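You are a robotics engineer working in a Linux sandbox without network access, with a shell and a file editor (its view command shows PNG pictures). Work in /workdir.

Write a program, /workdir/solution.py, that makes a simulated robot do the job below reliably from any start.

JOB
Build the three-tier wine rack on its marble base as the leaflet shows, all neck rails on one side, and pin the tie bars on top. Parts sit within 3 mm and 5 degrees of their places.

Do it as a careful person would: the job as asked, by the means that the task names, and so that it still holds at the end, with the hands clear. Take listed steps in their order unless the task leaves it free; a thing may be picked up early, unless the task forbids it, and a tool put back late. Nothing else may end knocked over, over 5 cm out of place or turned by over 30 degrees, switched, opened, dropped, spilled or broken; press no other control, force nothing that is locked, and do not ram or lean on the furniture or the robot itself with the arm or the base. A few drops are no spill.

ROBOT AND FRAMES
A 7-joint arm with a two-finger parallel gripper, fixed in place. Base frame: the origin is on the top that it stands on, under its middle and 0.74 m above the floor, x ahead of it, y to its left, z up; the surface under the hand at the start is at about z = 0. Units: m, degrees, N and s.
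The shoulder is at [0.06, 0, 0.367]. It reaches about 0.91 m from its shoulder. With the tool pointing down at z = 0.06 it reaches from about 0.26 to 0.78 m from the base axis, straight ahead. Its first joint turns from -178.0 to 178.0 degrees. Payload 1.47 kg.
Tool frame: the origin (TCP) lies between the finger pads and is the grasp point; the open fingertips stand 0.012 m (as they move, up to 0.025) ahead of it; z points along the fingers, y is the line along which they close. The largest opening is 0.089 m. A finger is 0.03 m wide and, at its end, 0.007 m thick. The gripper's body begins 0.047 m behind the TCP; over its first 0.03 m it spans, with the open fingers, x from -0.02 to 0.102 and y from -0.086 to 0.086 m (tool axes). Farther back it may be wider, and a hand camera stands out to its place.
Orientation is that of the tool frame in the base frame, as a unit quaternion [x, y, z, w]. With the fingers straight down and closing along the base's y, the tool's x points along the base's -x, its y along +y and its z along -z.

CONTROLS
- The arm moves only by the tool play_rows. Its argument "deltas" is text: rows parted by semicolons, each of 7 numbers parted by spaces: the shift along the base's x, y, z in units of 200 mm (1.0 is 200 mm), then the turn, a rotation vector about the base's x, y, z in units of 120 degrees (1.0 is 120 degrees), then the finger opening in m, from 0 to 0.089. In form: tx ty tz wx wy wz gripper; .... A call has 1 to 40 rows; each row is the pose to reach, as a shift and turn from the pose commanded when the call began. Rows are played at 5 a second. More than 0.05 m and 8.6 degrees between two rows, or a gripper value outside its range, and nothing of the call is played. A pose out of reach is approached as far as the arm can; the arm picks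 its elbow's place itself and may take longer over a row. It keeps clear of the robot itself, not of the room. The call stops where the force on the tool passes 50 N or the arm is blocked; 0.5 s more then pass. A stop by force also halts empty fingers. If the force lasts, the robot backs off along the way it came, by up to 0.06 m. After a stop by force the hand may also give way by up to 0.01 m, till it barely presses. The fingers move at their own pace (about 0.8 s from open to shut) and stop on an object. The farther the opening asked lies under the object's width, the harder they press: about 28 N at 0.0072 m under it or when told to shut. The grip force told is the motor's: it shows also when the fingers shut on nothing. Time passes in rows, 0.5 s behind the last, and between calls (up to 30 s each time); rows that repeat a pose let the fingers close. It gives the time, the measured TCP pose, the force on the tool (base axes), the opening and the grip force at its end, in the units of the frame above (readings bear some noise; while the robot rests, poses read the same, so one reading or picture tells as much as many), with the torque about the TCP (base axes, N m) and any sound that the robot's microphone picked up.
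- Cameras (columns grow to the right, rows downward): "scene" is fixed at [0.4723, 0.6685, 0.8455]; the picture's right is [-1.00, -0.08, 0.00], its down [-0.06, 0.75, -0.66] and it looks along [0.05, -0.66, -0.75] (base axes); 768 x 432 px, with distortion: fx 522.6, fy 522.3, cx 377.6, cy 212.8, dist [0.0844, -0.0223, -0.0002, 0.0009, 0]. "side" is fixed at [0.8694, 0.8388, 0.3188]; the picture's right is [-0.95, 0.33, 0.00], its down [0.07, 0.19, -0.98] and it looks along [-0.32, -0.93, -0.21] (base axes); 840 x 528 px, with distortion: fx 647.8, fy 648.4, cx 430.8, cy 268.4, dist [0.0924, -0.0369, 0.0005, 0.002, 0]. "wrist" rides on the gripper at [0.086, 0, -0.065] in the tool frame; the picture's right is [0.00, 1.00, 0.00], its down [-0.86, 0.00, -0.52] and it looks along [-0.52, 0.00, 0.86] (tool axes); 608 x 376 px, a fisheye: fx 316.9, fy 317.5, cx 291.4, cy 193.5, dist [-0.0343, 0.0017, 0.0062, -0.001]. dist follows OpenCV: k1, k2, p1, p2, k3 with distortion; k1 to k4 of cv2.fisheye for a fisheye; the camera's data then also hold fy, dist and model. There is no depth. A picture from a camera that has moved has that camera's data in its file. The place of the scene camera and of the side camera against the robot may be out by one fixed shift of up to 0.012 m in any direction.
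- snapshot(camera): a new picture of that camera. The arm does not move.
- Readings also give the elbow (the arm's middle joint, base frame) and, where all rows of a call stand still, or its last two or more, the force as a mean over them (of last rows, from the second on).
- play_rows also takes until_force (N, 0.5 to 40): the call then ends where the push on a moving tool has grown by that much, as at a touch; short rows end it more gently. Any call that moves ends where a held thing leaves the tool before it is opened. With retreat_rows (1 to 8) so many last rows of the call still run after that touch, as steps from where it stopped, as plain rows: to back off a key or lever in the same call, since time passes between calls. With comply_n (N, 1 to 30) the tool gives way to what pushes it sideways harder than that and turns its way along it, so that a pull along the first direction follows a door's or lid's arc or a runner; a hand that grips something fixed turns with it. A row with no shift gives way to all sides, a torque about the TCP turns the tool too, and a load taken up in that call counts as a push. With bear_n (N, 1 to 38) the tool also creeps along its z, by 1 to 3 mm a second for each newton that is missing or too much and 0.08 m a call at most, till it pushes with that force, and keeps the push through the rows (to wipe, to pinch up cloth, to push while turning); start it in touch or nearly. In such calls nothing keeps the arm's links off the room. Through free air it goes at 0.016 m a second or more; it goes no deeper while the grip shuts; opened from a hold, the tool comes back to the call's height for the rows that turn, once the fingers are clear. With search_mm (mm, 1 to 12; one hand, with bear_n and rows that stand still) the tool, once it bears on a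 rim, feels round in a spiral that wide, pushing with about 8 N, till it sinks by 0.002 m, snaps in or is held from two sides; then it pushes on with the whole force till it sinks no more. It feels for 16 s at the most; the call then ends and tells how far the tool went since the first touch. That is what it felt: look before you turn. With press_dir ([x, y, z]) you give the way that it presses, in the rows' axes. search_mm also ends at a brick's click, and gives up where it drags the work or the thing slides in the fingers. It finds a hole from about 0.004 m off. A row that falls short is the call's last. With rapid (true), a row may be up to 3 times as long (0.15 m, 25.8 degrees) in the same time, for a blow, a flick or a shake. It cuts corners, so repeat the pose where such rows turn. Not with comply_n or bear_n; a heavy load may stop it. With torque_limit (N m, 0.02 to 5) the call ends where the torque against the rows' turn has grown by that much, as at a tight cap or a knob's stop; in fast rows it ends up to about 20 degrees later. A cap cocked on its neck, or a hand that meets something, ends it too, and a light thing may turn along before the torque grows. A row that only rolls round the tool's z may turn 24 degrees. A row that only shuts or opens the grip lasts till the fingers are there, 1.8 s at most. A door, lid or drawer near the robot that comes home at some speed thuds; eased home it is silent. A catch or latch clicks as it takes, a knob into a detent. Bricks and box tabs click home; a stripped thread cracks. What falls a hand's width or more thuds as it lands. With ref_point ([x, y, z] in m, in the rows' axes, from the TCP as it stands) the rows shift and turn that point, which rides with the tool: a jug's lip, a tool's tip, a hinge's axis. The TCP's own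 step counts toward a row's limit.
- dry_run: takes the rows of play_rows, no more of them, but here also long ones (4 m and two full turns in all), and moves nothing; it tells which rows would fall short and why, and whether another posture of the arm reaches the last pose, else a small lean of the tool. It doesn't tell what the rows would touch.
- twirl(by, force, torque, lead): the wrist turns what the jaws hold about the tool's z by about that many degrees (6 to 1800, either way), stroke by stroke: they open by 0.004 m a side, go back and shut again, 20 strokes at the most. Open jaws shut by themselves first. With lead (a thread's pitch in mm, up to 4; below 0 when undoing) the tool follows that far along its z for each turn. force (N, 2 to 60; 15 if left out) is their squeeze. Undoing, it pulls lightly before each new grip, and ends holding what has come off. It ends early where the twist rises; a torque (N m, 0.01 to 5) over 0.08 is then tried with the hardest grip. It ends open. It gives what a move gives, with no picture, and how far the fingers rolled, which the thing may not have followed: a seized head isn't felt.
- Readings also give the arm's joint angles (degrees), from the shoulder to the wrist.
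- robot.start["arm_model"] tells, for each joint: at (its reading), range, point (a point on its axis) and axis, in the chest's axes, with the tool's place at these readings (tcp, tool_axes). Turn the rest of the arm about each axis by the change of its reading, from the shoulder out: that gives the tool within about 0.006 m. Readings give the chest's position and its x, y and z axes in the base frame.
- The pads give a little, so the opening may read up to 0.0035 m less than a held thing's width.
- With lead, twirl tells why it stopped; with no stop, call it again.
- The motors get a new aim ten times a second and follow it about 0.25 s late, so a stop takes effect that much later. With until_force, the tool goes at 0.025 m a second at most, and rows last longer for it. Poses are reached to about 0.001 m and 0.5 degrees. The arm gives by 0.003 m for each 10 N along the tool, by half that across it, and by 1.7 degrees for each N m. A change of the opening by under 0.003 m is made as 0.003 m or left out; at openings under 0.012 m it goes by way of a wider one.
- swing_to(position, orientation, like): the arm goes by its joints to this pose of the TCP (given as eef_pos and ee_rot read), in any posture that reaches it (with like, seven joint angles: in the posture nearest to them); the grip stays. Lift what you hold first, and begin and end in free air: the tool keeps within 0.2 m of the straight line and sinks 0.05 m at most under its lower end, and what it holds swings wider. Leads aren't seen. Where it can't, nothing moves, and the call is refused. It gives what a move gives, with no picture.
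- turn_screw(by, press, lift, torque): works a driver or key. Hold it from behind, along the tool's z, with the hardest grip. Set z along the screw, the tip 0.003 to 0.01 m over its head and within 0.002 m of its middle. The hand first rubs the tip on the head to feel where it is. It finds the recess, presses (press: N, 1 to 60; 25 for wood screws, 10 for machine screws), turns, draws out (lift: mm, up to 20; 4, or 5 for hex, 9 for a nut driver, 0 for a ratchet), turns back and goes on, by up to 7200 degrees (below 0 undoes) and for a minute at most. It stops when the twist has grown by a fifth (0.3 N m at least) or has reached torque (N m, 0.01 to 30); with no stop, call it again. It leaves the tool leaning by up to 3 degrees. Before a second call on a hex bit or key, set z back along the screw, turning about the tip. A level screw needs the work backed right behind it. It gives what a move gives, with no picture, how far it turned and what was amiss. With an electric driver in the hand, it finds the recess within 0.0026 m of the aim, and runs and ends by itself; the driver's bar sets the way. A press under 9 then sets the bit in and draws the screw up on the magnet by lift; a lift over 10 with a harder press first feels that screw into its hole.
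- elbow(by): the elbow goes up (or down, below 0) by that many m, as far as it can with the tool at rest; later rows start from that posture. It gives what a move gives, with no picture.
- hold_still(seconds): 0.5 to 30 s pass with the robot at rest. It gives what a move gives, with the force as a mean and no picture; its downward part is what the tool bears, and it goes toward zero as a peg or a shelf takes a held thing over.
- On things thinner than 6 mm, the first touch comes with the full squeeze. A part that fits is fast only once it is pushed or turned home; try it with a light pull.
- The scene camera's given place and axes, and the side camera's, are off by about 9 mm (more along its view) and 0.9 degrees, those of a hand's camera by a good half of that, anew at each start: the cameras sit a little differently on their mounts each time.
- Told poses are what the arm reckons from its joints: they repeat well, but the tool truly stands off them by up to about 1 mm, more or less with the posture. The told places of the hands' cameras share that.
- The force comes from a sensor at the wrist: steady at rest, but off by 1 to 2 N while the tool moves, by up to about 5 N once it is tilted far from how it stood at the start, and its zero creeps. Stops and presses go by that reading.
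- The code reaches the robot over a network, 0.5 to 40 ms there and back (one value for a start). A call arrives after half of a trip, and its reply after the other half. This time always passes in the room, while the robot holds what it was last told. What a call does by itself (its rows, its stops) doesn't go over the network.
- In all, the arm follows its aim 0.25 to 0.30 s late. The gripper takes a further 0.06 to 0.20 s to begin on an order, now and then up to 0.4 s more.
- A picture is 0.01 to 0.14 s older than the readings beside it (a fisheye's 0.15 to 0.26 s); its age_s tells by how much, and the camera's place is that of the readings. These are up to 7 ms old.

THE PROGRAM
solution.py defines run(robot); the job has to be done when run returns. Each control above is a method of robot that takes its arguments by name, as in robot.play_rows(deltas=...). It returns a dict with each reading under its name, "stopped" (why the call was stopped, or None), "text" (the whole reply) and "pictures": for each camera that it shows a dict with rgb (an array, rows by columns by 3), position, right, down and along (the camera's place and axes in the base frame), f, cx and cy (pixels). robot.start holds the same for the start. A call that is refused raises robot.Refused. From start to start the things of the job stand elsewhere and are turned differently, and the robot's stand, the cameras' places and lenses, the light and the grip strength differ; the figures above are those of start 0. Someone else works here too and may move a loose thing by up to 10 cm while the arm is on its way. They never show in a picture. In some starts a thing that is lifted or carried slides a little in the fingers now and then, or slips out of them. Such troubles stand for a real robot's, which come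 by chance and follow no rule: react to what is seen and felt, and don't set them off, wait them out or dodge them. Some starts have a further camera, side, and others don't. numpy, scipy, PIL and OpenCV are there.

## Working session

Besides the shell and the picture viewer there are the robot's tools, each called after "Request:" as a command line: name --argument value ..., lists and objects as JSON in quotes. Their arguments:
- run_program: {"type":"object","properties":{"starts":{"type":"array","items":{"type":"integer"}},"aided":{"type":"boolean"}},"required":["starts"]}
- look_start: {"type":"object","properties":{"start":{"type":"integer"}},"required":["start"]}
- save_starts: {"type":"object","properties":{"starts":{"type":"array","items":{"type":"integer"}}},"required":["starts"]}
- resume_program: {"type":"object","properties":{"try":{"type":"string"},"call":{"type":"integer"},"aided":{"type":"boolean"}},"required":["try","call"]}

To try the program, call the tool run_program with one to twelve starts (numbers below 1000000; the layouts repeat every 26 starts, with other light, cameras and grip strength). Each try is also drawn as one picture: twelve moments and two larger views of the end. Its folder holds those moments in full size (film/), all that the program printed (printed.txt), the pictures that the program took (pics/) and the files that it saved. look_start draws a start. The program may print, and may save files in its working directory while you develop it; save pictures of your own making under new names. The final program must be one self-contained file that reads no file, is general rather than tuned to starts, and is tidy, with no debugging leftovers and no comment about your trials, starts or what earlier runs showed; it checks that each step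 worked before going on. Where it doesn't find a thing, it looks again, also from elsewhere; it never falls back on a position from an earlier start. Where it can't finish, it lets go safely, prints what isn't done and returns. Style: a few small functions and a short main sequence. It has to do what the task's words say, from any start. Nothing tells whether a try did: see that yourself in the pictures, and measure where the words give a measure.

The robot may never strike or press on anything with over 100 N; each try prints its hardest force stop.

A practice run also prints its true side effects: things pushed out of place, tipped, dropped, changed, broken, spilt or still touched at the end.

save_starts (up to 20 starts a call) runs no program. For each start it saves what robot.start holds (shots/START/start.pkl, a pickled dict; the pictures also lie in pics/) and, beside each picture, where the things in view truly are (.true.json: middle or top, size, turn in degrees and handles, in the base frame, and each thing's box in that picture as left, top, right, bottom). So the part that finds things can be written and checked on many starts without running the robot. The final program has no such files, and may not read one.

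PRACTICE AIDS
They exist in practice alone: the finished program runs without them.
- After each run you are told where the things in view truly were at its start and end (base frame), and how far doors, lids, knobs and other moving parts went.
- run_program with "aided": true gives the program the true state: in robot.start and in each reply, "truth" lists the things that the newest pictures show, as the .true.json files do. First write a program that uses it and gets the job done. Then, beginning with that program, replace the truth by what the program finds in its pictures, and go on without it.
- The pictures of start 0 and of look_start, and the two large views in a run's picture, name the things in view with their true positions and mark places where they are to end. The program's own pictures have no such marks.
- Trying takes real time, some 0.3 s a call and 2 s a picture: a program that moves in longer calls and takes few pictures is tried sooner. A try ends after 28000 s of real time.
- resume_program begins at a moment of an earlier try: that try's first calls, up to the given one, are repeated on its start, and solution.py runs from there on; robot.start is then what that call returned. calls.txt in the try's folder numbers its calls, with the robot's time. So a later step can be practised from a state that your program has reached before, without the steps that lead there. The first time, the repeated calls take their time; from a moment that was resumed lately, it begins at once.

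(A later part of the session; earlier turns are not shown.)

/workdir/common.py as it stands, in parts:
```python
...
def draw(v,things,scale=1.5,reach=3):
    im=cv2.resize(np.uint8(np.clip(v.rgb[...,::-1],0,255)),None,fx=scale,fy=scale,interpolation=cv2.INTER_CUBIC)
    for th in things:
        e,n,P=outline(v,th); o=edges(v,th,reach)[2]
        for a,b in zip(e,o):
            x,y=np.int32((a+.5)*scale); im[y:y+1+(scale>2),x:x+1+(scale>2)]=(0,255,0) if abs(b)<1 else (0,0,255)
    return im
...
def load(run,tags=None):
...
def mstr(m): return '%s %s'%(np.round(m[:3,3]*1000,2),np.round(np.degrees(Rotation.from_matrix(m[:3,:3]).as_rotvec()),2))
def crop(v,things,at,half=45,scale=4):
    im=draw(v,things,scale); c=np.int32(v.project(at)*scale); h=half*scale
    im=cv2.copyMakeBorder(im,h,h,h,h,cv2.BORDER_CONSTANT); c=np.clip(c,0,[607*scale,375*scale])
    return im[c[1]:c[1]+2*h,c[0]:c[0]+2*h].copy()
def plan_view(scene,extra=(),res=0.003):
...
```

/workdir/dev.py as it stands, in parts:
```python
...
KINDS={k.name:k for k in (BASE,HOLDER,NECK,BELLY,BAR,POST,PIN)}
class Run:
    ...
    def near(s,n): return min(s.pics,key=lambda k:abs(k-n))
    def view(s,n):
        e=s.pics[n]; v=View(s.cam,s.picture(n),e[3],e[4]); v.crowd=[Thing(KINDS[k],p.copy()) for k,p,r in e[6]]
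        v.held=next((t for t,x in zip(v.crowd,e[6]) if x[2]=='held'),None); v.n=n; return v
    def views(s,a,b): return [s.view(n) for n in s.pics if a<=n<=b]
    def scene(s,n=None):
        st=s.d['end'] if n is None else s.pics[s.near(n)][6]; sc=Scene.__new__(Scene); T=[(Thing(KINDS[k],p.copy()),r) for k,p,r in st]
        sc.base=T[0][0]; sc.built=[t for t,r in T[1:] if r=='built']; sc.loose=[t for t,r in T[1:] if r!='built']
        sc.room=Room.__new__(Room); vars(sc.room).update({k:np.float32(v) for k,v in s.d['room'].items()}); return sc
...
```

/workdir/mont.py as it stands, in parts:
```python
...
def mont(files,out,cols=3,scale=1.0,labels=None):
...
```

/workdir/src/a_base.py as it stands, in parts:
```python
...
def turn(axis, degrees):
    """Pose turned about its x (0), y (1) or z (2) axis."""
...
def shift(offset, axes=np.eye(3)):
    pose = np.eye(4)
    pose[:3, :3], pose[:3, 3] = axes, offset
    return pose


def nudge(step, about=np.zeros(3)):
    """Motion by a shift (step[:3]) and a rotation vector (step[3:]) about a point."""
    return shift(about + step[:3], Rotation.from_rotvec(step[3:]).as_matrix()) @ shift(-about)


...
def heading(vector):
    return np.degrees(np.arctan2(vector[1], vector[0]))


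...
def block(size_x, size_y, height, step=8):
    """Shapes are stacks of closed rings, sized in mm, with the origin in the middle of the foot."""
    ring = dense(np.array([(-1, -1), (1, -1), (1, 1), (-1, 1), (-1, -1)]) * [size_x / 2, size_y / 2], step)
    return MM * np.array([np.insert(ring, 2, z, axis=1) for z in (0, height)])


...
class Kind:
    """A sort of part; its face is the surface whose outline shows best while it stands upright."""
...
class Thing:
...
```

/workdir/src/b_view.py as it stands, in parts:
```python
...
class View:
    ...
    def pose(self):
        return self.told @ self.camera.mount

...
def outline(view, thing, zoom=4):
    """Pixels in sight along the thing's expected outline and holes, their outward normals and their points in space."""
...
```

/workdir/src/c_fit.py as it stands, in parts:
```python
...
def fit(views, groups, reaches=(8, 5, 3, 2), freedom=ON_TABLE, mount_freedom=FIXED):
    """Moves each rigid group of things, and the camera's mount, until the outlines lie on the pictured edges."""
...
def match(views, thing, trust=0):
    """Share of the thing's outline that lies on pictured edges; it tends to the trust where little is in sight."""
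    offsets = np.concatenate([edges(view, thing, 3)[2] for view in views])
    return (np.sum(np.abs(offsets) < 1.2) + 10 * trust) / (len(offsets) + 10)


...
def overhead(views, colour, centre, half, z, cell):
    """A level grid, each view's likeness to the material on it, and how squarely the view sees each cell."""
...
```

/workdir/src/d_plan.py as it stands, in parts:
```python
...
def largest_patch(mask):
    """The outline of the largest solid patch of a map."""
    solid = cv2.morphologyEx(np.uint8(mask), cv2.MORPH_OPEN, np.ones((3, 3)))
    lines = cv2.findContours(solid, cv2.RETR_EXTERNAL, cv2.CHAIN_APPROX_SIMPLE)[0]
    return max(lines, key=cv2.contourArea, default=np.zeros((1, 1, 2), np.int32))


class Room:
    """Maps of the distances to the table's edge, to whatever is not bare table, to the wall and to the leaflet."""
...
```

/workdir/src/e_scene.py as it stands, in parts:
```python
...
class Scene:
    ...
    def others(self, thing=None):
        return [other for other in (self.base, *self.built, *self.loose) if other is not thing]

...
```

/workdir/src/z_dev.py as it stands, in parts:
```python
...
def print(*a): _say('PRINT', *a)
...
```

```bash
cd /workdir; tail -n 12 runs/010_start208/trace.txt runs/010_start211/trace.txt | cut -c1-200; sed -n 1,75p runs/010_start209/trace.txt | cut -c1-170
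```

```text
==> runs/010_start208/trace.txt <==
    for view in self.view_from(on_ring(group.mean(), radius - back, height, lean) for back in (0, 0.1))]
                ~~~~~~~~~~~~~~^^^^^^^^^^^^^^^^^^^^^^^^^^^^^^^^^^^^^^^^^^^^^^^^^^^^^^^^^^^^^^^^^^^^^^^^^
  File "solution.py", line 915, in view_from
    self.travel(pose)
    ~~~~~~~~~~~^^^^^^
  File "solution.py", line 908, in travel
    arm.play(transit(arm.aim, pose, self.obstacles(), max(arm.opening, arm.jaws), self.carried()) + [pose] * 3)
             ~~~~~~~^^^^^^^^^^^^^^^^^^^^^^^^^^^^^^^^^^^^^^^^^^^^^^^^^^^^^^^^^^^^^^^^^^^^^^^^^^^^^
  File "solution.py", line 536, in transit
    raise Setback('there is no clear way')
<run_path>.Setback: there is no clear way


==> runs/010_start211/trace.txt <==
    for view in self.view_from(on_ring(group.mean(), radius - back, height, lean) for back in (0, 0.1))]
                ~~~~~~~~~~~~~~^^^^^^^^^^^^^^^^^^^^^^^^^^^^^^^^^^^^^^^^^^^^^^^^^^^^^^^^^^^^^^^^^^^^^^^^^
  File "solution.py", line 915, in view_from
    self.travel(pose)
    ~~~~~~~~~~~^^^^^^
  File "solution.py", line 908, in travel
    arm.play(transit(arm.aim, pose, self.obstacles(), max(arm.opening, arm.jaws), self.carried()) + [pose] * 3)
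             ~~~~~~~^^^^^^^^^^^^^^^^^^^^^^^^^^^^^^^^^^^^^^^^^^^^^^^^^^^^^^^^^^^^^^^^^^^^^^^^^^^^^
  File "solution.py", line 536, in transit
    raise Setback('there is no clear way')
<run_path>.Setback: there is no clear way

  25   29.6  mount (-0.7 -2.3 -3.4) [-0.14 -0.13  0.13] base (419.5 -292.6 10.0) m 0.99
  38   56.5  mount (0.9 -0.5 -1.9) [-0.05 -0.17  0.37] base (416.8 -293.1 10.0) m 0.98
  38   56.5  stock 12 views; missing {} fallen [] 11s
  38   56.5  mount (1.1 -1.2 -1.4) [-0.13 -0.19  0.33] base (416.8 -293.0 10.0) m 0.98
  38   56.5 INSTALL 0 neck rail
  38   56.5  pick neck rail (719.1 -309.7 20.0) up 1.00 cost 0.48 pitch 10 tip (-3.0 0.0 13.3) open 0.037 aside (0.0 0.0) [-25.21   0.73   0.04  20.62]
  42   79.1    fit neck rail  (-0.6 0.7 -0.1) [-0.  -0.   0.1] m 0.52>0.98
  46   86.5    fit neck rail HELD (-1.0 0.0 0.4) [ 0.  -0.1 -0. ] m 0.94>0.97
  47   89.0  place
  49   91.9    fit neck rail HELD (-0.2 0.0 -0.1) [-0. -0.  0.] m 0.59>0.61
  49   91.9    fit marble base  (-0.2 0.3 -0.0) [-0.   0.   0.1] m 0.65>0.95
  51   97.8    play_rows 15    (408.0 -347.4 57.9) F [-1.2, 1.4, 2.8] T [-0.04, -0.12, 0.07] g 0.022 
  51   97.8    let go; on base (-0.4 54.9 40.0) gave (0.7 -0.2 -1.9)
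  55  102.1 INSTALL 1 belly rail
  55  102.1  pick belly rail (547.7 -467.9 20.0) up 1.00 cost 0.18 pitch 0 tip (0.0 0.0 9.7) open 0.037 aside (0.0 0.0) [-4.381e+01  6.800e-01  3.000e-02  2.862e+01]
  58  106.1    fit belly rail  (-0.9 0.3 -0.0) [-0.   0.   0.1] m 0.92>0.98
  62  113.5    fit belly rail HELD (0.6 -0.0 0.4) [-0.   0.1 -0. ] m 0.93>0.97
  63  115.9  place
  65  118.7    fit belly rail HELD (0.6 -0.0 -0.0) [-0.  -0.1  0. ] m 0.93>0.95
  65  118.7    fit marble base  (-0.5 1.2 0.0) [ 0.  -0.   0.2] m 0.08>0.08
  67  124.6    play_rows 15    (423.7 -239.3 54.3) F [-2.3, 2.2, 4.1] T [-0.1, -0.06, 0.05] g 0.022 
  67  124.6    let go; on base (0.1 -55.7 39.6) gave (-0.1 -0.7 -1.6)
  71  128.9  PARK belly rail (712.4 -359.9 20.0)
  71  128.9  pick belly rail (712.4 -359.9 20.0) up 1.00 cost 0.54 pitch 20 tip (-3.1 0.0 18.2) open 0.037 aside (0.0 0.0) [-29.05   0.74   0.04  22.69]
  74  133.5    fit belly rail  (-0.6 0.4 -0.2) [-0.   0.   0.1] m 0.88>0.98
  78  140.8    fit belly rail HELD (-0.5 -0.0 0.3) [-0.  -0.1  0. ] m 0.97>0.97
  79  143.3  place
  81  147.5    fit belly rail HELD (-0.7 0.0 0.2) [ 0.  -0.1  0. ] m 0.97>0.97
  81  147.5    fit marble base  (0.3 -1.0 0.1) [ 0.  0. -0.] m 0.52>0.95
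  83  153.4    play_rows 15    (436.0 0.3 40.8) F [-0.6, 0.5, 4.0] T [-0.14, -0.03, 0.02] g 0.022 
  83  153.4    let go; on base (16.5 -294.4 19.1) gave (1.5 0.7 -0.6)
  86  157.7  PARK belly rail (701.2 -410.5 20.0)
  86  157.7  pick belly rail (701.2 -410.5 20.0) up 1.00 cost 0.73 pitch 20 tip (-5.8 0.0 10.7) open 0.037 aside (0.0 0.0) [-3.271e+01  7.600e-01  3.000e-02  2.364e+01]
  89  163.7    fit belly rail  (-0.7 0.6 -0.3) [-0.   0.   0.1] m 0.70>0.98
  93  171.1    fit belly rail HELD (-0.2 -0.0 0.5) [ 0. -0. -0.] m 0.97>0.97
  94  173.5  place
  97  182.0    fit belly rail HELD (0.1 -0.0 -0.2) [-0.   0.1  0. ] m 0.62>0.57
  97  182.0    fit marble base  (0.0 0.0 0.0) [0. 0. 0.] m 0.00>0.00
  99  187.8    play_rows 15    (7.6 -476.0 34.0) F [-0.1, 0.4, 2.8] T [0.15, 0.11, 0.02] g 0.022 
  99  187.8    let go; on base (376.4 239.7 19.8) gave (0.7 0.2 -1.6)
 102  192.1 INSTALL 2 post
 102  192.1  pick post (161.1 -324.2 53.0) up 1.00 cost 0.14 pitch 0 tip (0.0 0.0 40.0) open 0.037 aside (0.0 0.0) [-7.269e+01  3.400e-01  7.000e-02  8.140e+00]
 105  199.4    fit post  (-0.3 0.3 -0.0) [ 0.  0. -0.] m 0.84>0.85
 109  206.8    fit post HELD (-0.2 -0.0 0.5) [ 0.  -0.2  0. ] m 0.27>0.30
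 110  209.2  place
 114  214.6    fit post HELD (-0.5 -0.0 0.7) [-0.  -0.2  0. ] m 0.74>0.89
 114  214.6    fit marble base  (-0.2 -0.4 -0.0) [ 0.  0. -0.] m 0.46>0.49
 116  220.4    play_rows 15    (510.0 -362.2 111.0) F [-1.3, 0.3, 4.9] T [0.11, 0.05, 0.03] g 0.0216 
 116  220.4    let go; on base (-102.4 55.4 92.0) gave (0.6 0.1 -3.0)
 120  224.8 INSTALL 3 post
 120  224.8  pick post (143.9 -373.2 53.0) up 1.00 cost 0.15 pitch 0 tip (0.0 0.0 40.0) open 0.037 aside (0.0 0.0) [-7.733e+01  3.800e-01  7.000e-02  1.302e+01]
 123  230.8    fit post  (-0.6 0.4 0.0) [ 0. -0.  0.] m 0.85>0.91
 127  238.4    fit post HELD (0.0 0.0 0.3) [ 0.  -0.1  0. ] m 0.33>0.31
 128  240.8  place
 130  244.4    fit post HELD (-0.5 -0.0 0.5) [-0.  -0.1  0. ] m 0.67>0.82
 130  244.4    fit marble base  (0.5 0.3 0.0) [ 0. -0. -0.] m 0.84>0.89
 132  250.2    play_rows 15    (526.1 -254.1 110.4) F [-2.8, 1.3, 6.1] T [0.09, 0.06, 0.01] g 0.0216 
 132  250.2    let go; on base (-102.8 -54.2 91.4) gave (0.9 0.5 -2.4)
 136  254.6 INSTALL 4 post
 136  254.6  pick post (112.1 -307.0 53.0) up 1.00 cost 0.15 pitch 0 tip (0.0 0.0 40.0) open 0.037 aside (0.0 0.0) [-8.037e+01  3.100e-01  7.000e-02  1.618e+01]
 139  261.3    fit post  (-0.3 0.5 0.0) [ 0. -0.  0.] m 0.79>0.84
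 143  268.7    fit post HELD (-0.3 0.0 -0.5) [ 0.  0. -0.] m 0.39>0.33
 144  271.1  place
 146  273.7    fit post HELD (-0.9 0.0 -0.4) [ 0.  -0.2  0. ] m 0.42>0.58
 146  273.7    fit marble base  (-0.5 -0.0 0.0) [-0.  0. -0.] m 0.48>0.54
 148  279.6    play_rows 15    (307.1 -333.9 109.7) F [-0.5, 1.0, 2.5] T [0.04, 0.0, 0.01] g 0.0216 
 148  279.6    let go; on base (102.5 55.9 90.7) gave (0.3 1.0 -1.7)
 152  283.9 INSTALL 5 post
 152  283.9  pick post (94.7 -356.0 53.0) up 1.00 cost 0.15 pitch 0 tip (0.0 0.0 40.0) open 0.037 aside (0.0 0.0) [-8.443e+01  3.600e-01  7.000e-02  2.024e+01]
 155  288.6    fit post  (-0.5 0.2 -0.0) [-0.  0.  0.] m 0.91>0.91
 159  296.0    fit post HELD (-0.1 -0.0 -0.0) [ 0.  0. -0.] m 0.41>0.38
 160  298.4  place
 162  301.0    fit post HELD (-0.5 -0.0 0.1) [-0.  -0.1 -0. ] m 0.73>0.82
 162  301.0    fit marble base  (0.5 0.4 -0.0) [0.  0.  0.1] m 0.74>0.87
 164  306.9    play_rows 15    (324.0 -224.6 109.8) F [-1.8, 1.5, 5.7] T [0.06, 0.03, 0.03] g 0.0216 
```

View /workdir/runs/010_start209/film.png

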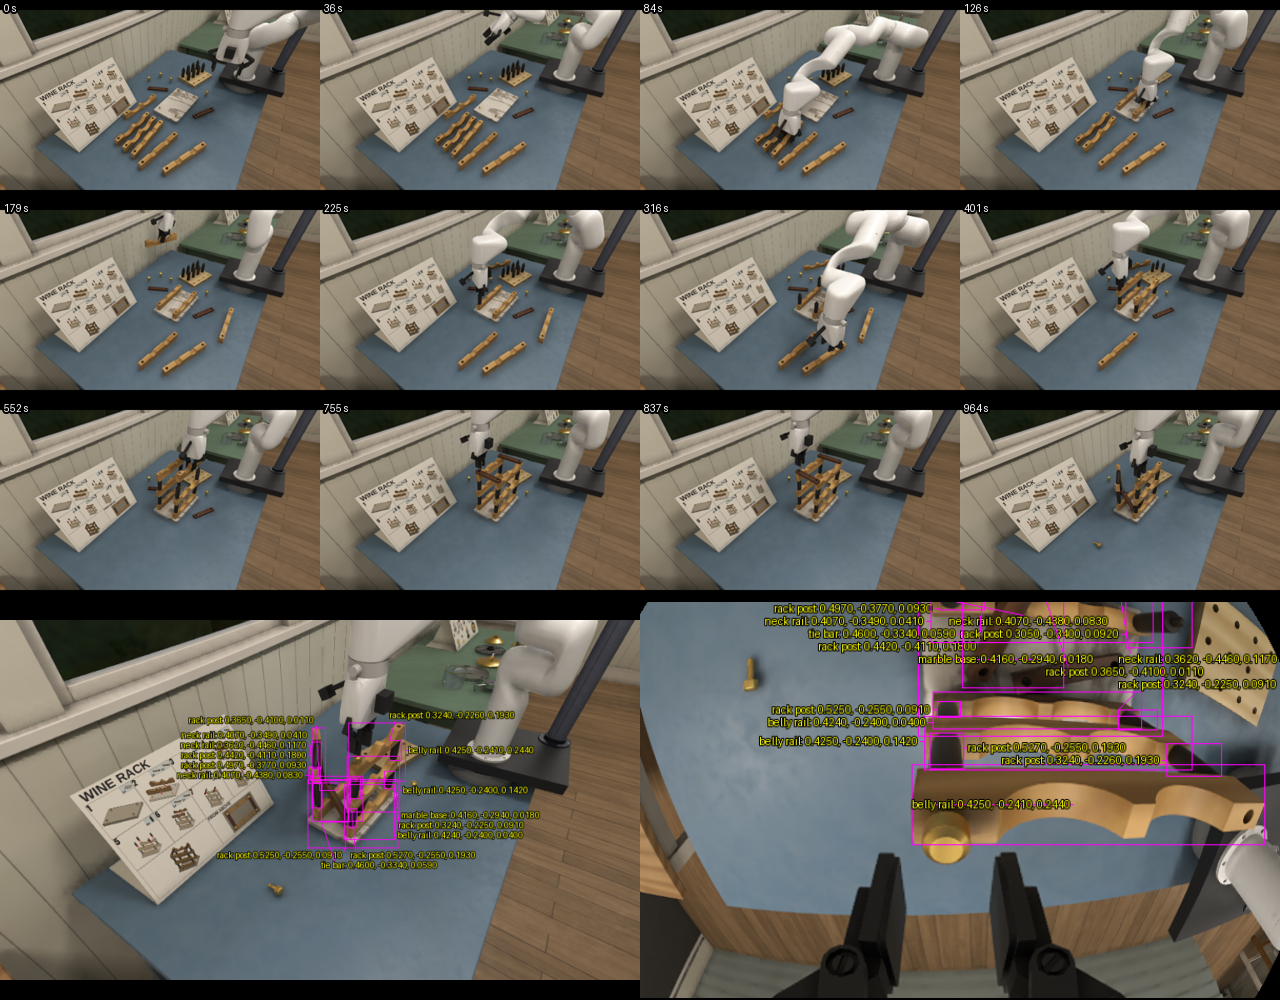

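```bash
cd /workdir && grep -n "INSTALL\|PRINT\|let go" runs/010_start209/trace.txt | sed -n 15,70p | cut -c1-150; sed -n '/INSTALL 14/,$p' runs/010_start209/trace.txt | head -50 | cut -c1-170
```

```text
77: 168  311.0 INSTALL 6 neck rail
85: 180  336.6    let go; on base (-1.0 55.6 142.4) gave (0.9 0.6 -2.4)
86: 184  340.9 INSTALL 7 belly rail
94: 200  368.4    let go; on base (-0.1 -55.1 141.1) gave (0.1 -0.1 -1.1)
95: 204  372.6 INSTALL 8 post
103: 218  401.2    let go; on base (-102.9 55.2 192.8) gave (0.8 -0.2 -1.8)
104: 222  405.3 INSTALL 9 post
112: 236  435.9    let go; on base (-102.2 -54.7 192.9) gave (0.3 0.2 -1.9)
113: 240  440.0 INSTALL 10 post
121: 253  466.3    let go; on base (102.2 55.5 192.8) gave (0.1 0.5 -1.8)
122: 257  470.6 INSTALL 11 post
130: 269  495.4    let go; on base (101.4 -54.6 192.6) gave (0.6 0.0 -1.6)
131: 273  499.7 INSTALL 12 neck rail
139: 286  527.4    let go; on base (-0.4 55.6 243.3) gave (0.6 0.6 -1.2)
140: 290  531.5 INSTALL 13 belly rail
148: 305  560.8    let go; on base (-0.3 -54.1 244.3) gave (0.2 0.9 -2.3)
149: 309  564.9 INSTALL 14 tie bar
157: 325  593.5    let go; on base (-101.9 0.3 271.2) gave (0.3 0.2 -2.2)
158: 329  597.6 INSTALL 15 tie bar
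166: 343  624.0    let go; on base (102.1 0.5 270.4) gave (0.2 0.0 -1.5)
167: 347  628.0 INSTALL 16 pin
190: 380  687.4 PRINT Setback: the pin does not go home.
191: 380  687.4 INSTALL 16 pin
211: 405  724.5 PRINT Setback: the pin does not go home.
212: 405  724.5 INSTALL 16 pin
232: 430  766.1 PRINT Setback: the pin does not go home.
233: 430  766.1 INSTALL 16 pin
253: 455  807.9 PRINT Setback: the pin does not go home.
254: 455  807.9 INSTALL 16 pin
274: 480  850.0 PRINT Setback: the pin does not go home.
275: 480  850.0 INSTALL 16 pin
295: 505  889.5 PRINT Setback: the pin does not go home.
296: 505  889.5 INSTALL 16 pin
317: 529  927.4    let go; on base (-103.3 57.9 268.5) gave (0.3 -0.9 0.0)
319: 533  931.6 INSTALL 17 pin
327: 545  960.0    let go; on base (-102.2 -54.9 268.4) gave (0.1 -0.2 0.1)
328: 549  964.1 INSTALL 18 pin
330: 549  964.1 PRINT Setback: there is no clear way.
331: 549  964.1 INSTALL 18 pin
333: 549  964.1 PRINT Setback: there is no clear way.
334: 549  964.1 INSTALL 18 pin
336: 549  964.1 PRINT Setback: there is no clear way.
337: 549  964.1 INSTALL 18 pin
339: 549  964.1 PRINT Setback: there is no clear way.
340: 549  964.1 INSTALL 18 pin
342: 549  964.1 PRINT Setback: there is no clear way.
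343: 549  964.1 INSTALL 18 pin
345: 549  964.1 PRINT Setback: there is no clear way.
346: 549  964.1 INSTALL 18 pin
348: 549  964.1 PRINT Setback: there is no clear way.
349: 549  964.1 PRINT Not done: there is no clear way
 309  564.9 INSTALL 14 tie bar
 309  564.9  pick tie bar (405.1 -130.1 7.0) up 1.00 cost 0.61 pitch 0 tip (0.0 0.0 5.0) open 0.039 aside (0.0 0.0) [-20.66   0.37   0.03 -11.74]
 314  571.8    fit tie bar  (-0.1 0.0 -0.0) [-0. -0.  0.] m 0.97>0.97
 318  579.2    fit tie bar HELD (0.4 0.0 -0.2) [-0.  -0.2 -0. ] m 0.82>0.88
 319  581.6  place
 323  587.6    fit tie bar HELD (0.1 0.0 -0.4) [-0.  0. -0.] m 0.61>0.62
 323  587.6    fit marble base  (0.2 0.2 -0.0) [-0.  -0.  -0.2] m 0.69>0.70
 325  593.5    play_rows 15    (518.1 -308.4 294.2) F [-0.8, 0.2, 3.4] T [-0.01, 0.05, 0.01] g 0.024 
 325  593.5    let go; on base (-101.9 0.3 271.2) gave (0.3 0.2 -2.2)
 329  597.6 INSTALL 15 tie bar
 329  597.6  pick tie bar (339.0 -467.9 7.0) up 1.00 cost 1.36 pitch 10 tip (0.3 0.0 5.0) open 0.039 aside (0.0 0.0) [-5.926e+01  5.500e-01  3.000e-02 -9.300e+00]
 334  605.0    fit tie bar  (-0.4 0.1 0.1) [-0. -0. -0.] m 0.93>0.95
 338  612.4    fit tie bar HELD (-0.3 0.0 -0.5) [-0.  -0.2 -0. ] m 0.69>0.89
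 339  614.8  place
 341  618.0    fit tie bar HELD (0.1 -0.0 -1.2) [-0.   0.1 -0. ] m 0.42>0.61
 341  618.0    fit marble base  (-0.1 -0.5 0.0) [0.  0.  0.1] m 0.74>0.58
 343  624.0    play_rows 15    (316.2 -283.9 293.1) F [-0.3, 1.0, 3.0] T [-0.2, 0.02, 0.0] g 0.024 
 343  624.0    let go; on base (102.1 0.5 270.4) gave (0.2 0.0 -1.5)
 347  628.0 INSTALL 16 pin
 347  628.0  pick pin (205.8 -522.6 22.0) up 1.00 cost 0.31 pitch 0 tip (-0.0 -0.0 20.0) open 0.036 aside (0.0 0.0) [-7.441e+01  5.400e-01  4.000e-02 -6.400e-01]
 350  635.9    fit pin  (-0.8 0.4 0.0) [0. 0. 0.] m 0.61>0.75
 354  643.5    fit pin HELD (-0.4 0.0 -0.0) [-0.   0.1  0. ] m 0.47>0.50
 355  645.9  place
 357  649.8    fit pin HELD (-0.1 -0.0 -0.1) [ 0.  0. -0.] m 0.58>0.61
 357  649.8    fit marble base  (-0.4 0.3 -0.0) [0. 0. 0.] m 0.42>0.45
 359  655.6    play_rows 15 stopped in row 20: the force o   (511.5 -364.2 303.8) F [-1.1, 0.6, 1.2] T [0.0, 0.0, 0.03] g 0.0208 
 361  657.2    fit pin HELD (-0.5 -0.0 0.3) [-0. -0.  0.] m 0.57>0.59
 361  657.2    fit marble base  (0.5 -0.3 -0.0) [ 0.  0. -0.] m 0.43>0.41
 363  662.9    play_rows 15 stopped in row 19: the force o   (512.4 -364.3 303.7) F [-1.5, 0.8, 1.4] T [-0.01, -0.04, 0.01] g 0.0208 
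 365  664.5    fit pin HELD (-0.3 0.0 0.1) [0.  0.1 0. ] m 0.51>0.60
 365  664.5    fit marble base  (0.1 0.0 -0.0) [-0. -0. -0.] m 0.42>0.43
 367  670.2    play_rows 15 stopped in row 19: the force o   (514.2 -364.9 303.9) F [-1.1, 1.0, 1.6] T [-0.03, 0.05, 0.02] g 0.0208 
 369  671.8    fit pin HELD (-0.4 -0.0 0.1) [ 0. -0.  0.] m 0.38>0.49
 369  671.8    fit marble base  (-0.1 -0.3 0.0) [ 0. -0. -0.] m 0.48>0.44
 371  675.5    play_rows 15 stopped in row 9: the force on   (509.7 -363.4 323.1) F [-0.3, 0.4, 0.6] T [-0.05, -0.08, 0.02] g 0.0208 
 373  676.9    fit pin HELD (-0.7 -0.0 0.2) [-0.  -0.2  0. ] m 0.60>0.67
 373  676.9    fit marble base  (0.2 0.1 0.0) [ 0. -0.  0.] m 0.33>0.31
 375  680.8    play_rows 15 stopped in row 10: the force o   (512.2 -361.5 323.2) F [0.1, 0.3, 0.4] T [-0.03, -0.07, 0.01] g 0.0208 
 377  682.2    fit pin HELD (-0.2 -0.0 -0.0) [ 0.  -0.1 -0. ] m 0.46>0.50
 377  682.2    fit marble base  (0.0 0.1 0.0) [ 0. -0.  0.] m 0.41>0.43
 379  686.0    play_rows 15 stopped in row 10: the force o   (511.7 -367.2 322.9) F [-0.4, 0.7, 1.2] T [-0.06, -0.02, 0.02] g 0.0208 
 380  687.4 PRINT Setback: the pin does not go home.
 380  687.4 INSTALL 16 pin
 380  687.4  place
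 382  688.8    fit pin HELD (-0.2 0.0 -0.2) [0. 0. 0.] m 0.45>0.52
 382  688.8    fit marble base  (0.6 -0.0 -0.0) [ 0.  -0.   0.1] m 0.39>0.54
 384  692.5    play_rows 15 stopped in row 10: the force o   (511.4 -364.2 322.9) F [-0.3, 0.1, 0.5] T [0.02, -0.08, 0.02] g 0.0208 
 386  693.9    fit pin HELD (-0.4 0.0 -0.1) [-0.  0.  0.] m 0.43>0.48
 386  693.9    fit marble base  (-0.2 0.2 0.0) [-0. -0.  0.] m 0.52>0.55
 388  697.9    play_rows 15 stopped in row 10: the force o   (511.4 -364.1 323.0) F [-0.2, 0.5, 0.8] T [-0.05, -0.04, 0.01] g 0.0208 
```

```bash
cd /workdir && grep -n "INSTALL\|PRINT\|PARK\|stock" runs/010_start210/trace.txt | cut -c1-170
```

```text
3:  35   52.3  stock 11 views; missing {} fallen [] 11s
5:  35   52.3 INSTALL 0 neck rail
10:  44   84.2 PRINT Setback: the neck rail slipped out of the fingers.
11:  55  103.7  stock 3 views; missing {} fallen [('neck rail', '(696.4 -258.2 11.0)')] 2s
12:  55  103.7 INSTALL 0 neck rail
21:  72  137.7 INSTALL 1 belly rail
30:  88  167.4  PARK belly rail (707.2 -473.6 20.0)
35:  97  184.7 PRINT Setback: the belly rail slipped out of the fingers.
36: 108  204.5  stock 3 views; missing {} fallen [('neck rail', '(696.5 -258.2 11.0)')] 1s
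37: 108  204.5  PARK tie bar (191.4 -110.1 7.0)
46: 123  238.6  PARK neck rail (696.5 -258.2 11.0)
47: 123  238.6  PARK belly rail (711.2 -490.6 20.0)
48: 123  238.6 INSTALL 2 post
57: 139  271.9 INSTALL 3 post
69: 159  308.1 INSTALL 4 post
78: 175  336.2 INSTALL 5 post
87: 191  363.4 INSTALL 6 neck rail
96: 207  392.2 INSTALL 7 belly rail
105: 225  424.5 INSTALL 8 post
114: 241  452.6 INSTALL 9 post
123: 260  485.8 INSTALL 10 post
132: 278  516.1 INSTALL 11 post
141: 296  547.0 INSTALL 12 neck rail
142: 296  547.0  PARK neck rail (696.5 -258.2 11.0)
143: 296  547.0 PRINT Setback: there is no neck rail that can be taken.
144: 296  547.0 INSTALL 12 neck rail
145: 296  547.0  PARK neck rail (696.5 -258.2 11.0)
146: 296  547.0 PRINT Setback: there is no neck rail that can be taken.
147: 296  547.0 INSTALL 12 neck rail
148: 296  547.0  PARK neck rail (696.5 -258.2 11.0)
149: 296  547.0 PRINT Setback: there is no neck rail that can be taken.
150: 296  547.0 INSTALL 12 neck rail
151: 296  547.0  PARK neck rail (696.5 -258.2 11.0)
152: 296  547.0 PRINT Setback: there is no neck rail that can be taken.
153: 296  547.0 INSTALL 12 neck rail
154: 296  547.0  PARK neck rail (696.5 -258.2 11.0)
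155: 296  547.0 PRINT Setback: there is no neck rail that can be taken.
156: 296  547.0 INSTALL 12 neck rail
157: 296  547.0  PARK neck rail (696.5 -258.2 11.0)
158: 296  547.0 PRINT Setback: there is no neck rail that can be taken.
159: 296  547.0 INSTALL 12 neck rail
160: 296  547.0  PARK neck rail (696.5 -258.2 11.0)
161: 296  547.0 PRINT Setback: there is no neck rail that can be taken.
162: 296  547.0 PRINT Not done: there is no neck rail that can be taken
```

```bash
cd /workdir && sed -n '6,10p;31,35p;57,68p' runs/010_start210/trace.txt | cut -c1-200; python3 - <<'E'
from dev import *
ims=[]
for s in (208,209,210,211):
    r=Run(s); sc=r.scene(); ims.append(plan_view(sc))
    if s==210:
        for n in (44,97): print(r.calls[n][4]['stopped'],r.calls[n-2][4]['eef_pos'],r.calls[n][4]['eef_pos'],r.calls[n-2][4]['gripper_force'],r.calls[n][3]['deltas'].count(';')+1)
mont(ims,'v/a.png',2)
E
```

```text
  35   52.3  pick neck rail (695.2 -239.1 20.0) up 1.00 cost 0.21 pitch 0 tip (0.0 -0.0 13.0) open 0.037 aside (0.0 0.0) [-20.62   0.68   0.04  23.85]
  39   75.1    fit neck rail  (-0.3 0.1 -0.0) [ 0. -0. -0.] m 0.98>0.98
  43   82.5    fit neck rail HELD (0.4 -0.0 -1.0) [-0.   0.6  0. ] m 0.55>0.53
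  44   84.2    play_rows  stopped in row 6: the held thi   (694.5 -239.1 117.9) F [0.0, -0.2, -0.3] T [0.04, 0.02, 0.01] g 0.0 
  44   84.2 PRINT Setback: the neck rail slipped out of the fingers.
  88  167.4  pick belly rail (707.2 -473.6 20.0) up 1.00 cost 3.03 pitch 30 tip (-0.8 0.0 28.0) open 0.032 aside (0.0 0.0) [-36.77   0.79   0.05  37.43]
  92  175.4    fit belly rail  (-0.5 -0.3 -0.3) [-0.  -0.   0.1] m 0.97>0.98
  96  182.8    fit belly rail HELD (-0.1 -0.0 -0.2) [ 0.  -0.2 -0. ] m 0.96>0.95
  97  184.7    play_rows  stopped in row 8: the held thi   (693.7 -473.5 149.4) F [0.0, -0.2, 0.0] T [0.04, 0.0, 0.02] g 0.0 
  97  184.7 PRINT Setback: the belly rail slipped out of the fingers.
 139  271.9 INSTALL 3 post
 139  271.9  pick post (185.1 -350.2 53.0) up 1.00 cost 0.16 pitch 0 tip (0.0 0.0 40.0) open 0.037 aside (0.0 0.0) [-7.034e+01  3.700e-01  7.000e-02  2.399e+01]
 142  276.9    fit post  (-0.4 -0.2 0.0) [-0. -0. -0.] m 0.80>0.79
 146  284.2    fit post HELD (-0.2 0.0 -0.5) [-0.  0.  0.] m 0.49>0.47
 147  286.6  place
 149  290.4    fit post HELD (0.4 0.0 0.8) [ 0.  -0.1 -0. ] m 0.52>0.59
 149  290.4    fit marble base  (-0.8 0.9 0.0) [ 0.   0.  -0.1] m 0.60>0.83
 151  296.2    play_rows 15    (458.1 -476.8 113.0) F [-2.0, 1.9, 7.6] T [0.09, 0.08, -0.01] g 0.0216 
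 153  298.0    fit post HELD (0.5 0.0 1.9) [-0.  -0.3 -0. ] m 0.44>0.75
 153  298.0    fit marble base  (0.1 -0.3 0.0) [-0. -0. -0.] m 0.80>0.83
 155  303.8    play_rows 15    (458.4 -475.8 113.2) F [-1.1, 1.0, 4.8] T [0.14, -0.01, 0.03] g 0.0216 
 155  303.8    let go; on base (-102.4 -55.8 92.3) gave (0.8 -0.3 -3.3)
stopped in row 6: the held thing left the tool; the commanded pose is now the measured one [0.695, -0.2394, 0.0378] [0.6945, -0.2391, 0.1179] 20.6 9
stopped in row 8: the held thing left the tool; the commanded pose is now the measured one [0.6934, -0.474, 0.0496] [0.6937, -0.4735, 0.1494] 20.6 9
```

View /workdir/v/a.png

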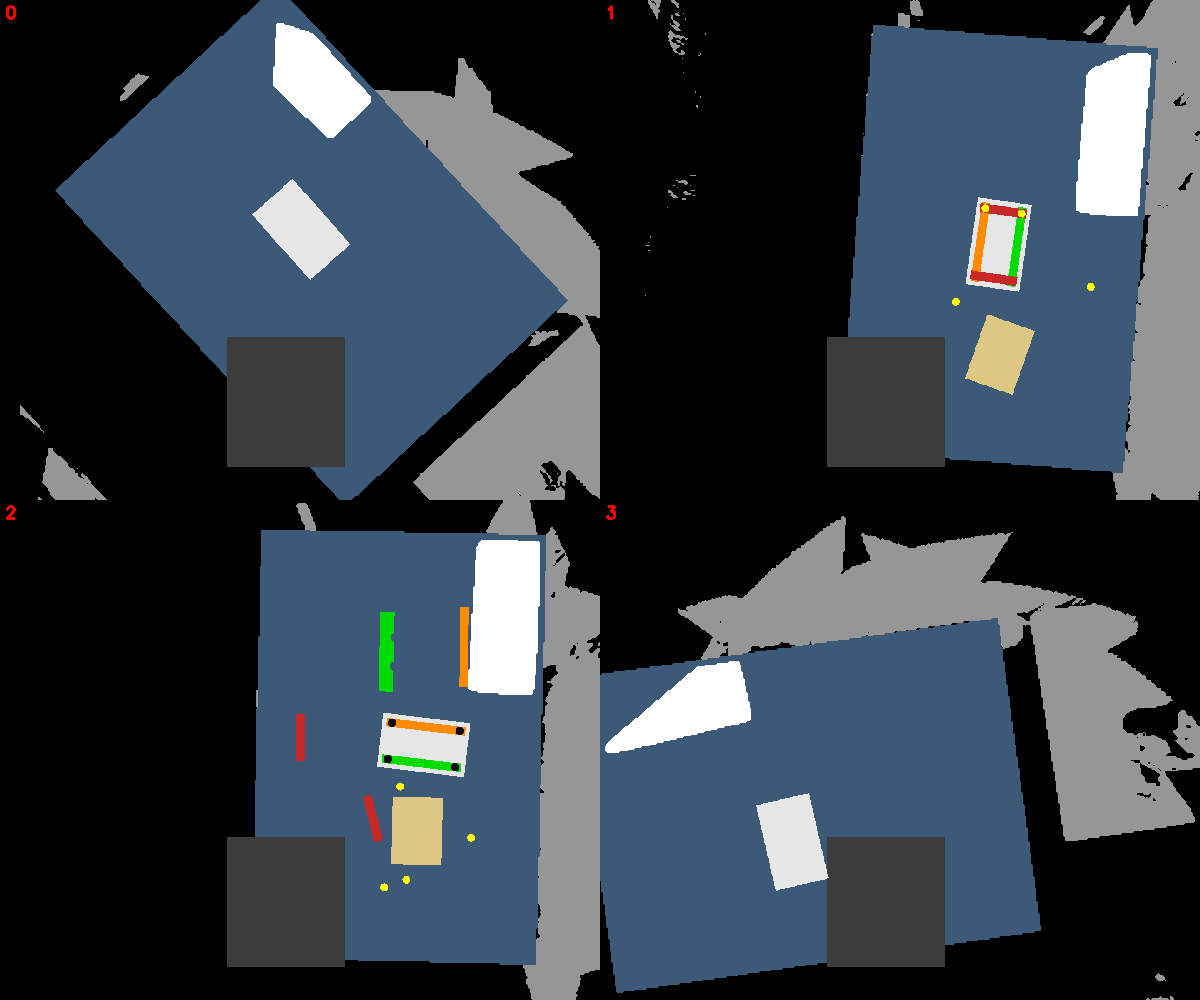

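```bash
cd /workdir && python3 - <<'E'
from dev import *
LEAF=Kind('leaflet','pale',block(420,1,297))
ims=[]
for s in (209,210):
    r=Run(s); sc=r.scene(); V=r.views(2,38 if s==209 else 35); R=sc.room
    cells=np.argwhere(R.leaflet<0)[:,::-1]*R.CELL-R.HALF
    T=turn(2,heading(R.lean)-90); loc=cells@T[:2,:2]; lo,hi=loc.min(0),loc.max(0); print(lo,hi,hi-lo)
    x=lo[0]+0.21 if abs(lo[0])<abs(hi[0]) else hi[0]-0.21
    t=Thing(LEAF,T@shift([x,lo[1],0])@turn(0,-25)); p0=t.pose.copy()
    for v in V: v.crowd=r.scene(40).others()
    fit(V,[[t]],(12,8,5,3,2,2)); print(mstr(inv(T)@t.pose@inv(p0)@T), np.round((t.pose-p0)[:3,3]@T[:3,:3]*1000,1),match(V,t))
    k=np.argsort([-len(outline(v,t)[0]) for v in V])[:2]; ims+=[draw(V[i],[t],1.2) for i in k]
    p0=t.pose.copy(); fit(V,[[t]],(12,8,5,3,2,2),np.diag([.02]*3+[.1]*3)); print(' free',np.degrees(np.arccos(t.pose[2,2])), np.round((t.pose-p0)[:3,3]@T[:3,:3]*1000,1),match(V,t))
mont(ims,'v/a.png',2)
E
```

```text
[-1.04702083  0.47861065] [-0.55385375  0.6700735 ] [0.49316708 0.19146286]
[-0.93  0.29  0.  ] [ 0.    0.   -0.25] [1.2 3.6 0. ] 0.6169686985172982
 free 27.744108661407015 [ 0.2 -4.9  7.6] 0.8275577557755776
[-1.04483378  0.4899838 ] [-0.58367939  0.69539338] [0.46115438 0.20540958]
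[-23.76 -24.89   0.  ] [-0.    0.   -2.43] [-2.3  8.3  0. ] 0.5736906211936662
 free 27.68951935579903 [-0.8 -2.8  7. ] 0.7113772455089821
```

View /workdir/v/a.png

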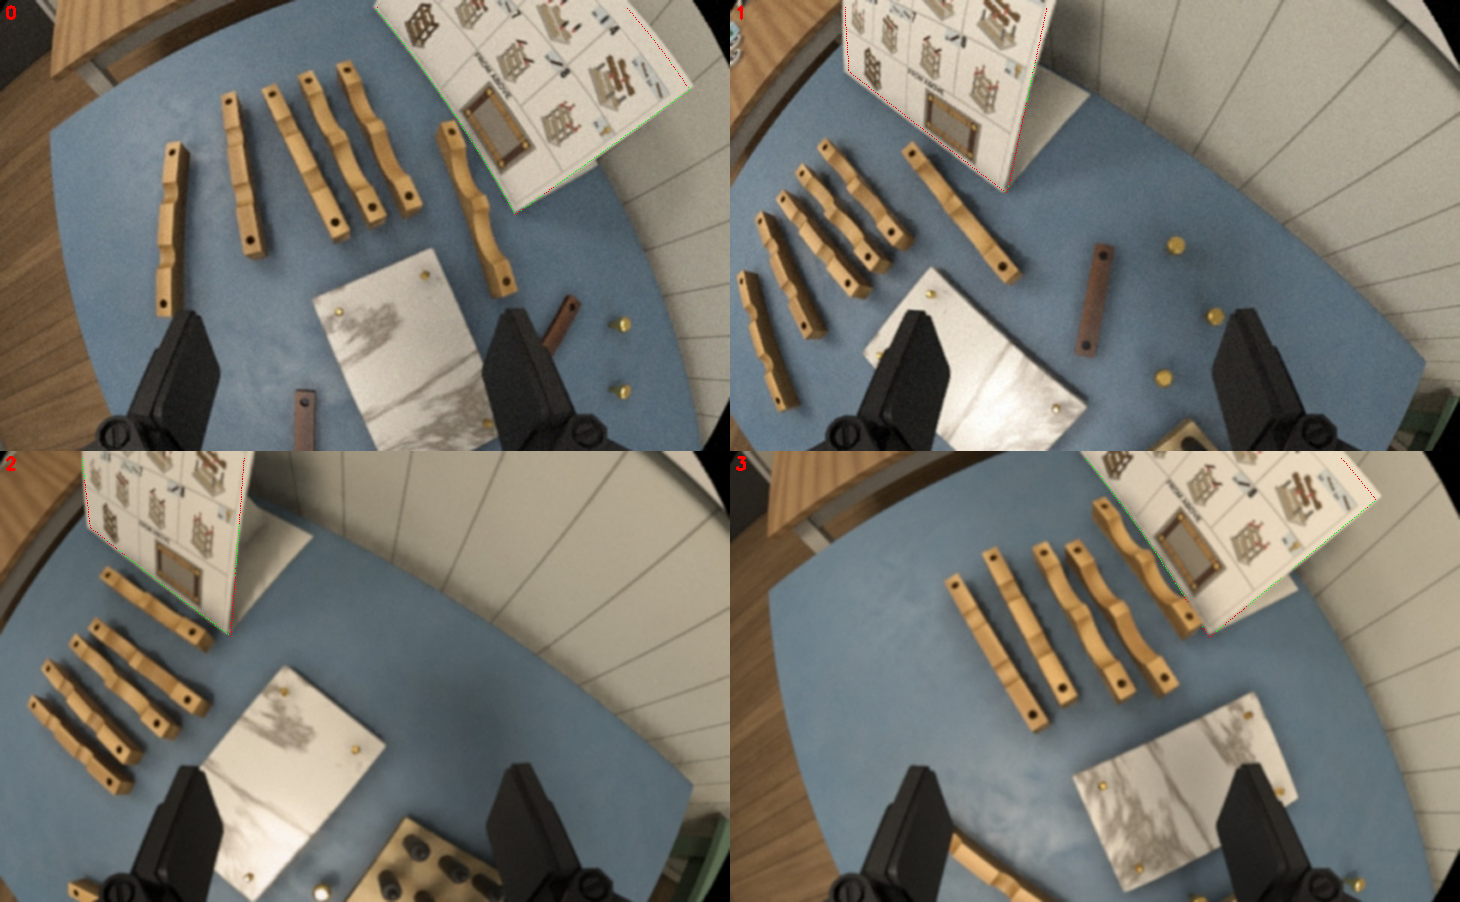

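```bash
cd /workdir && python3 - <<'E'
from dev import *
data=[]
for s in (209,210):
    r=Run(s); sc=r.scene(); V=r.views(2,38 if s==209 else 35); R=sc.room
    for v in V: v.crowd=r.scene(40).others()
    data.append((V,R))
S=pickle.load(open('scenes.pkl','rb')); L,cam,V=load('009_start107',('ring1','ring2','base')); cam.mount=nudge(np.r_[0.00081,-0.00234,0.00106,np.radians([-0.13,0.17,-0.15])])
R=Room.__new__(Room); vars(R).update(S['009_start107'][1]); data.append((V,R))
for v in V: v.crowd=[Thing(KINDS[k],p) for k,p in S['009_start107'][0]]
for V,R in data:
    cells=np.argwhere(R.leaflet<0)[:,::-1]*R.CELL-R.HALF
    T=turn(2,heading(R.lean)-90); loc=cells@T[:2,:2]; lo,hi=loc.min(0),loc.max(0)
    x=lo[0]+0.21 if abs(lo[0])<abs(hi[0]) else hi[0]-0.21
    out=[]
    for w,h,lean in product((420,424,428),(305,310,315),(26,27,28,29,30)):
        t=Thing(Kind('leaflet','pale',block(w,1,h)),T@shift([x,lo[1],0])@turn(0,-lean)); p0=t.pose.copy()
        VV=[v for v in V if len(outline(v,t)[0])>60]
        fit(VV,[[t]],(8,5,3,2)); out.append((round(match(VV,t),3),w,h,lean,np.round((t.pose-p0)[:3,3]@T[:3,:3]*1000,1).tolist()))
    print(*sorted(out)[::-1][:4],sep='\n'); print()
E
```

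```text
(np.float64(0.663), 424, 305, 26, [-1.2, 3.5, 0.0])
(np.float64(0.649), 428, 305, 26, [-2.8, 3.5, 0.0])
(np.float64(0.649), 424, 305, 27, [-2.0, 3.5, 0.0])
(np.float64(0.63), 428, 305, 27, [-3.7, 3.5, 0.0])

(np.float64(0.633), 428, 305, 27, [-7.2, 8.2, 0.0])
(np.float64(0.628), 428, 305, 26, [-6.1, 8.5, 0.0])
(np.float64(0.616), 428, 310, 26, [-6.2, 8.5, 0.0])
(np.float64(0.61), 428, 315, 27, [-7.2, 8.2, 0.0])

(np.float64(0.184), 420, 315, 30, [-1.2, -5.0, 0.0])
(np.float64(0.175), 424, 315, 27, [-1.9, -4.8, 0.0])
(np.float64(0.174), 424, 310, 28, [-2.6, -4.9, 0.0])
(np.float64(0.168), 424, 305, 30, [-2.3, -5.0, 0.0])
```

```bash
cd /workdir && python3 - <<'E'
from dev import *
from scipy.optimize import least_squares
r=Run(210); print(list(r.pics)[:40])
ims=[]
for n in (92,96,r.near(100),r.near(104),108):
    v=r.view(n); ims.append(crop(v,[],np.array([0.60,-0.51,0.03]),60,3))
S=pickle.load(open('scenes.pkl','rb')); L,cam,V=load('009_start107',('ring1','ring2','base','rails')); cam.mount=nudge(np.r_[0.00081,-0.00234,0.00106,np.radians([-0.13,0.17,-0.15])])
R=Room.__new__(Room); vars(R).update(S['009_start107'][1])
cells=np.argwhere(R.leaflet<0)[:,::-1]*R.CELL-R.HALF
T=turn(2,heading(R.lean)-90); loc=cells@T[:2,:2]; lo,hi=loc.min(0),loc.max(0)
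x=lo[0]+0.21 if abs(lo[0])<abs(hi[0]) else hi[0]-0.21
t=Thing(Kind('leaflet','pale',block(424,1,305)),T@shift([x,lo[1],0])@turn(0,-27))
k=np.argsort([-len(outline(v,t)[0]) for v in V])[:2]
mont(ims[:4],'v/a.png',4); a=cv2.imread('v/a.png'); b=np.hstack([draw(V[i],[t],1.2) for i in k]); cv2.imwrite('v/a.png',np.vstack([a,b[:,:a.shape[1]]]))
E
```

```text
[1, 6, 8, 10, 14, 18, 20, 22, 24, 27, 31, 35, 39, 43, 49, 51, 55, 59, 63, 66, 72, 75, 79, 82, 88, 92, 96, 102, 104, 108, 111, 115, 118, 126, 130, 133, 139, 142, 146, 149]
```

View /workdir/v/a.png

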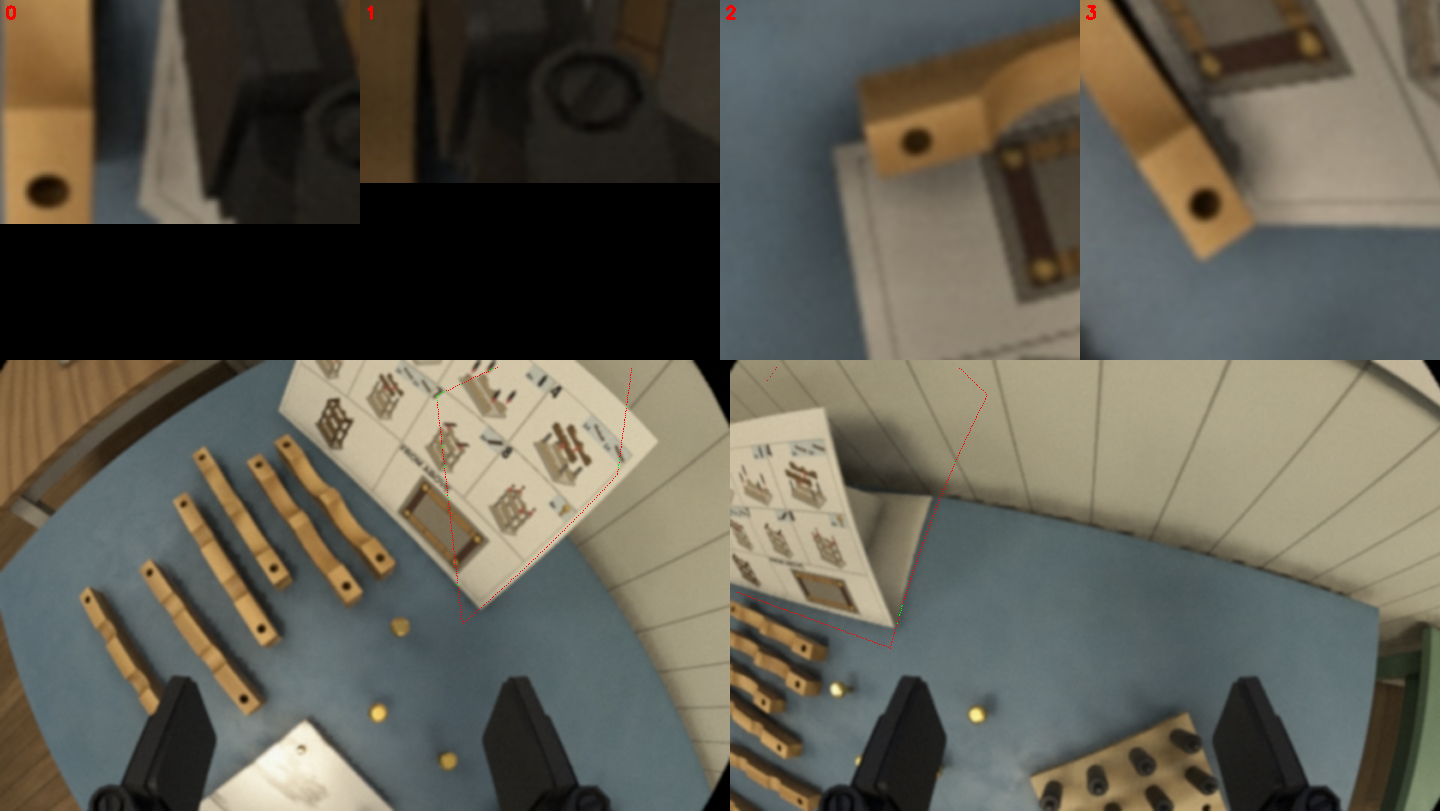

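```bash
cd /workdir && python3 - <<'E'
from dev import *
L,cam,V=load('009_start107',('ring1','ring2','base')); cam.mount=nudge(np.r_[0.00081,-0.00234,0.00106,np.radians([-0.13,0.17,-0.15])])
ims=[]
for views in (V,Run(211).views(2,99),Run(208).views(2,99),Run(209).views(2,38)):
    grid, table, weights = overhead(views, 'table', np.zeros(2), 1.3, 0, 0.005)
    pale = overhead(views, 'pale', np.zeros(2), 1.3, 0, 0.005)[1]
    bare = np.uint8(((table > 0.5) & (weights > 0.004)).any(0))
    tall = ((pale * weights).sum(0) > 0.3 * weights.sum(0) + 0.001) & (bare == 0)
    im=np.dstack([bare*200+tall*255,tall*255+bare*80,tall*255]).astype(np.uint8); im[(weights.max(0)<0.004)&~tall]=60
    rc=cv2.minAreaRect(largest_patch(bare)); print(np.array(rc[1])*5)
    cv2.polylines(im,[np.int32(cv2.boxPoints(rc))],True,(0,0,255)); ims.append(np.ascontiguousarray(im.swapaxes(0,1)[::-1,::-1][:400]))
mont(ims,'v/a.png',2,1.3)
E
```

```text
[1267.38189697 1268.05633545]
[ 904.99099731 1294.54360962]
[1259.9092865   865.44960022]
[ 852.20344543 1274.87045288]
```

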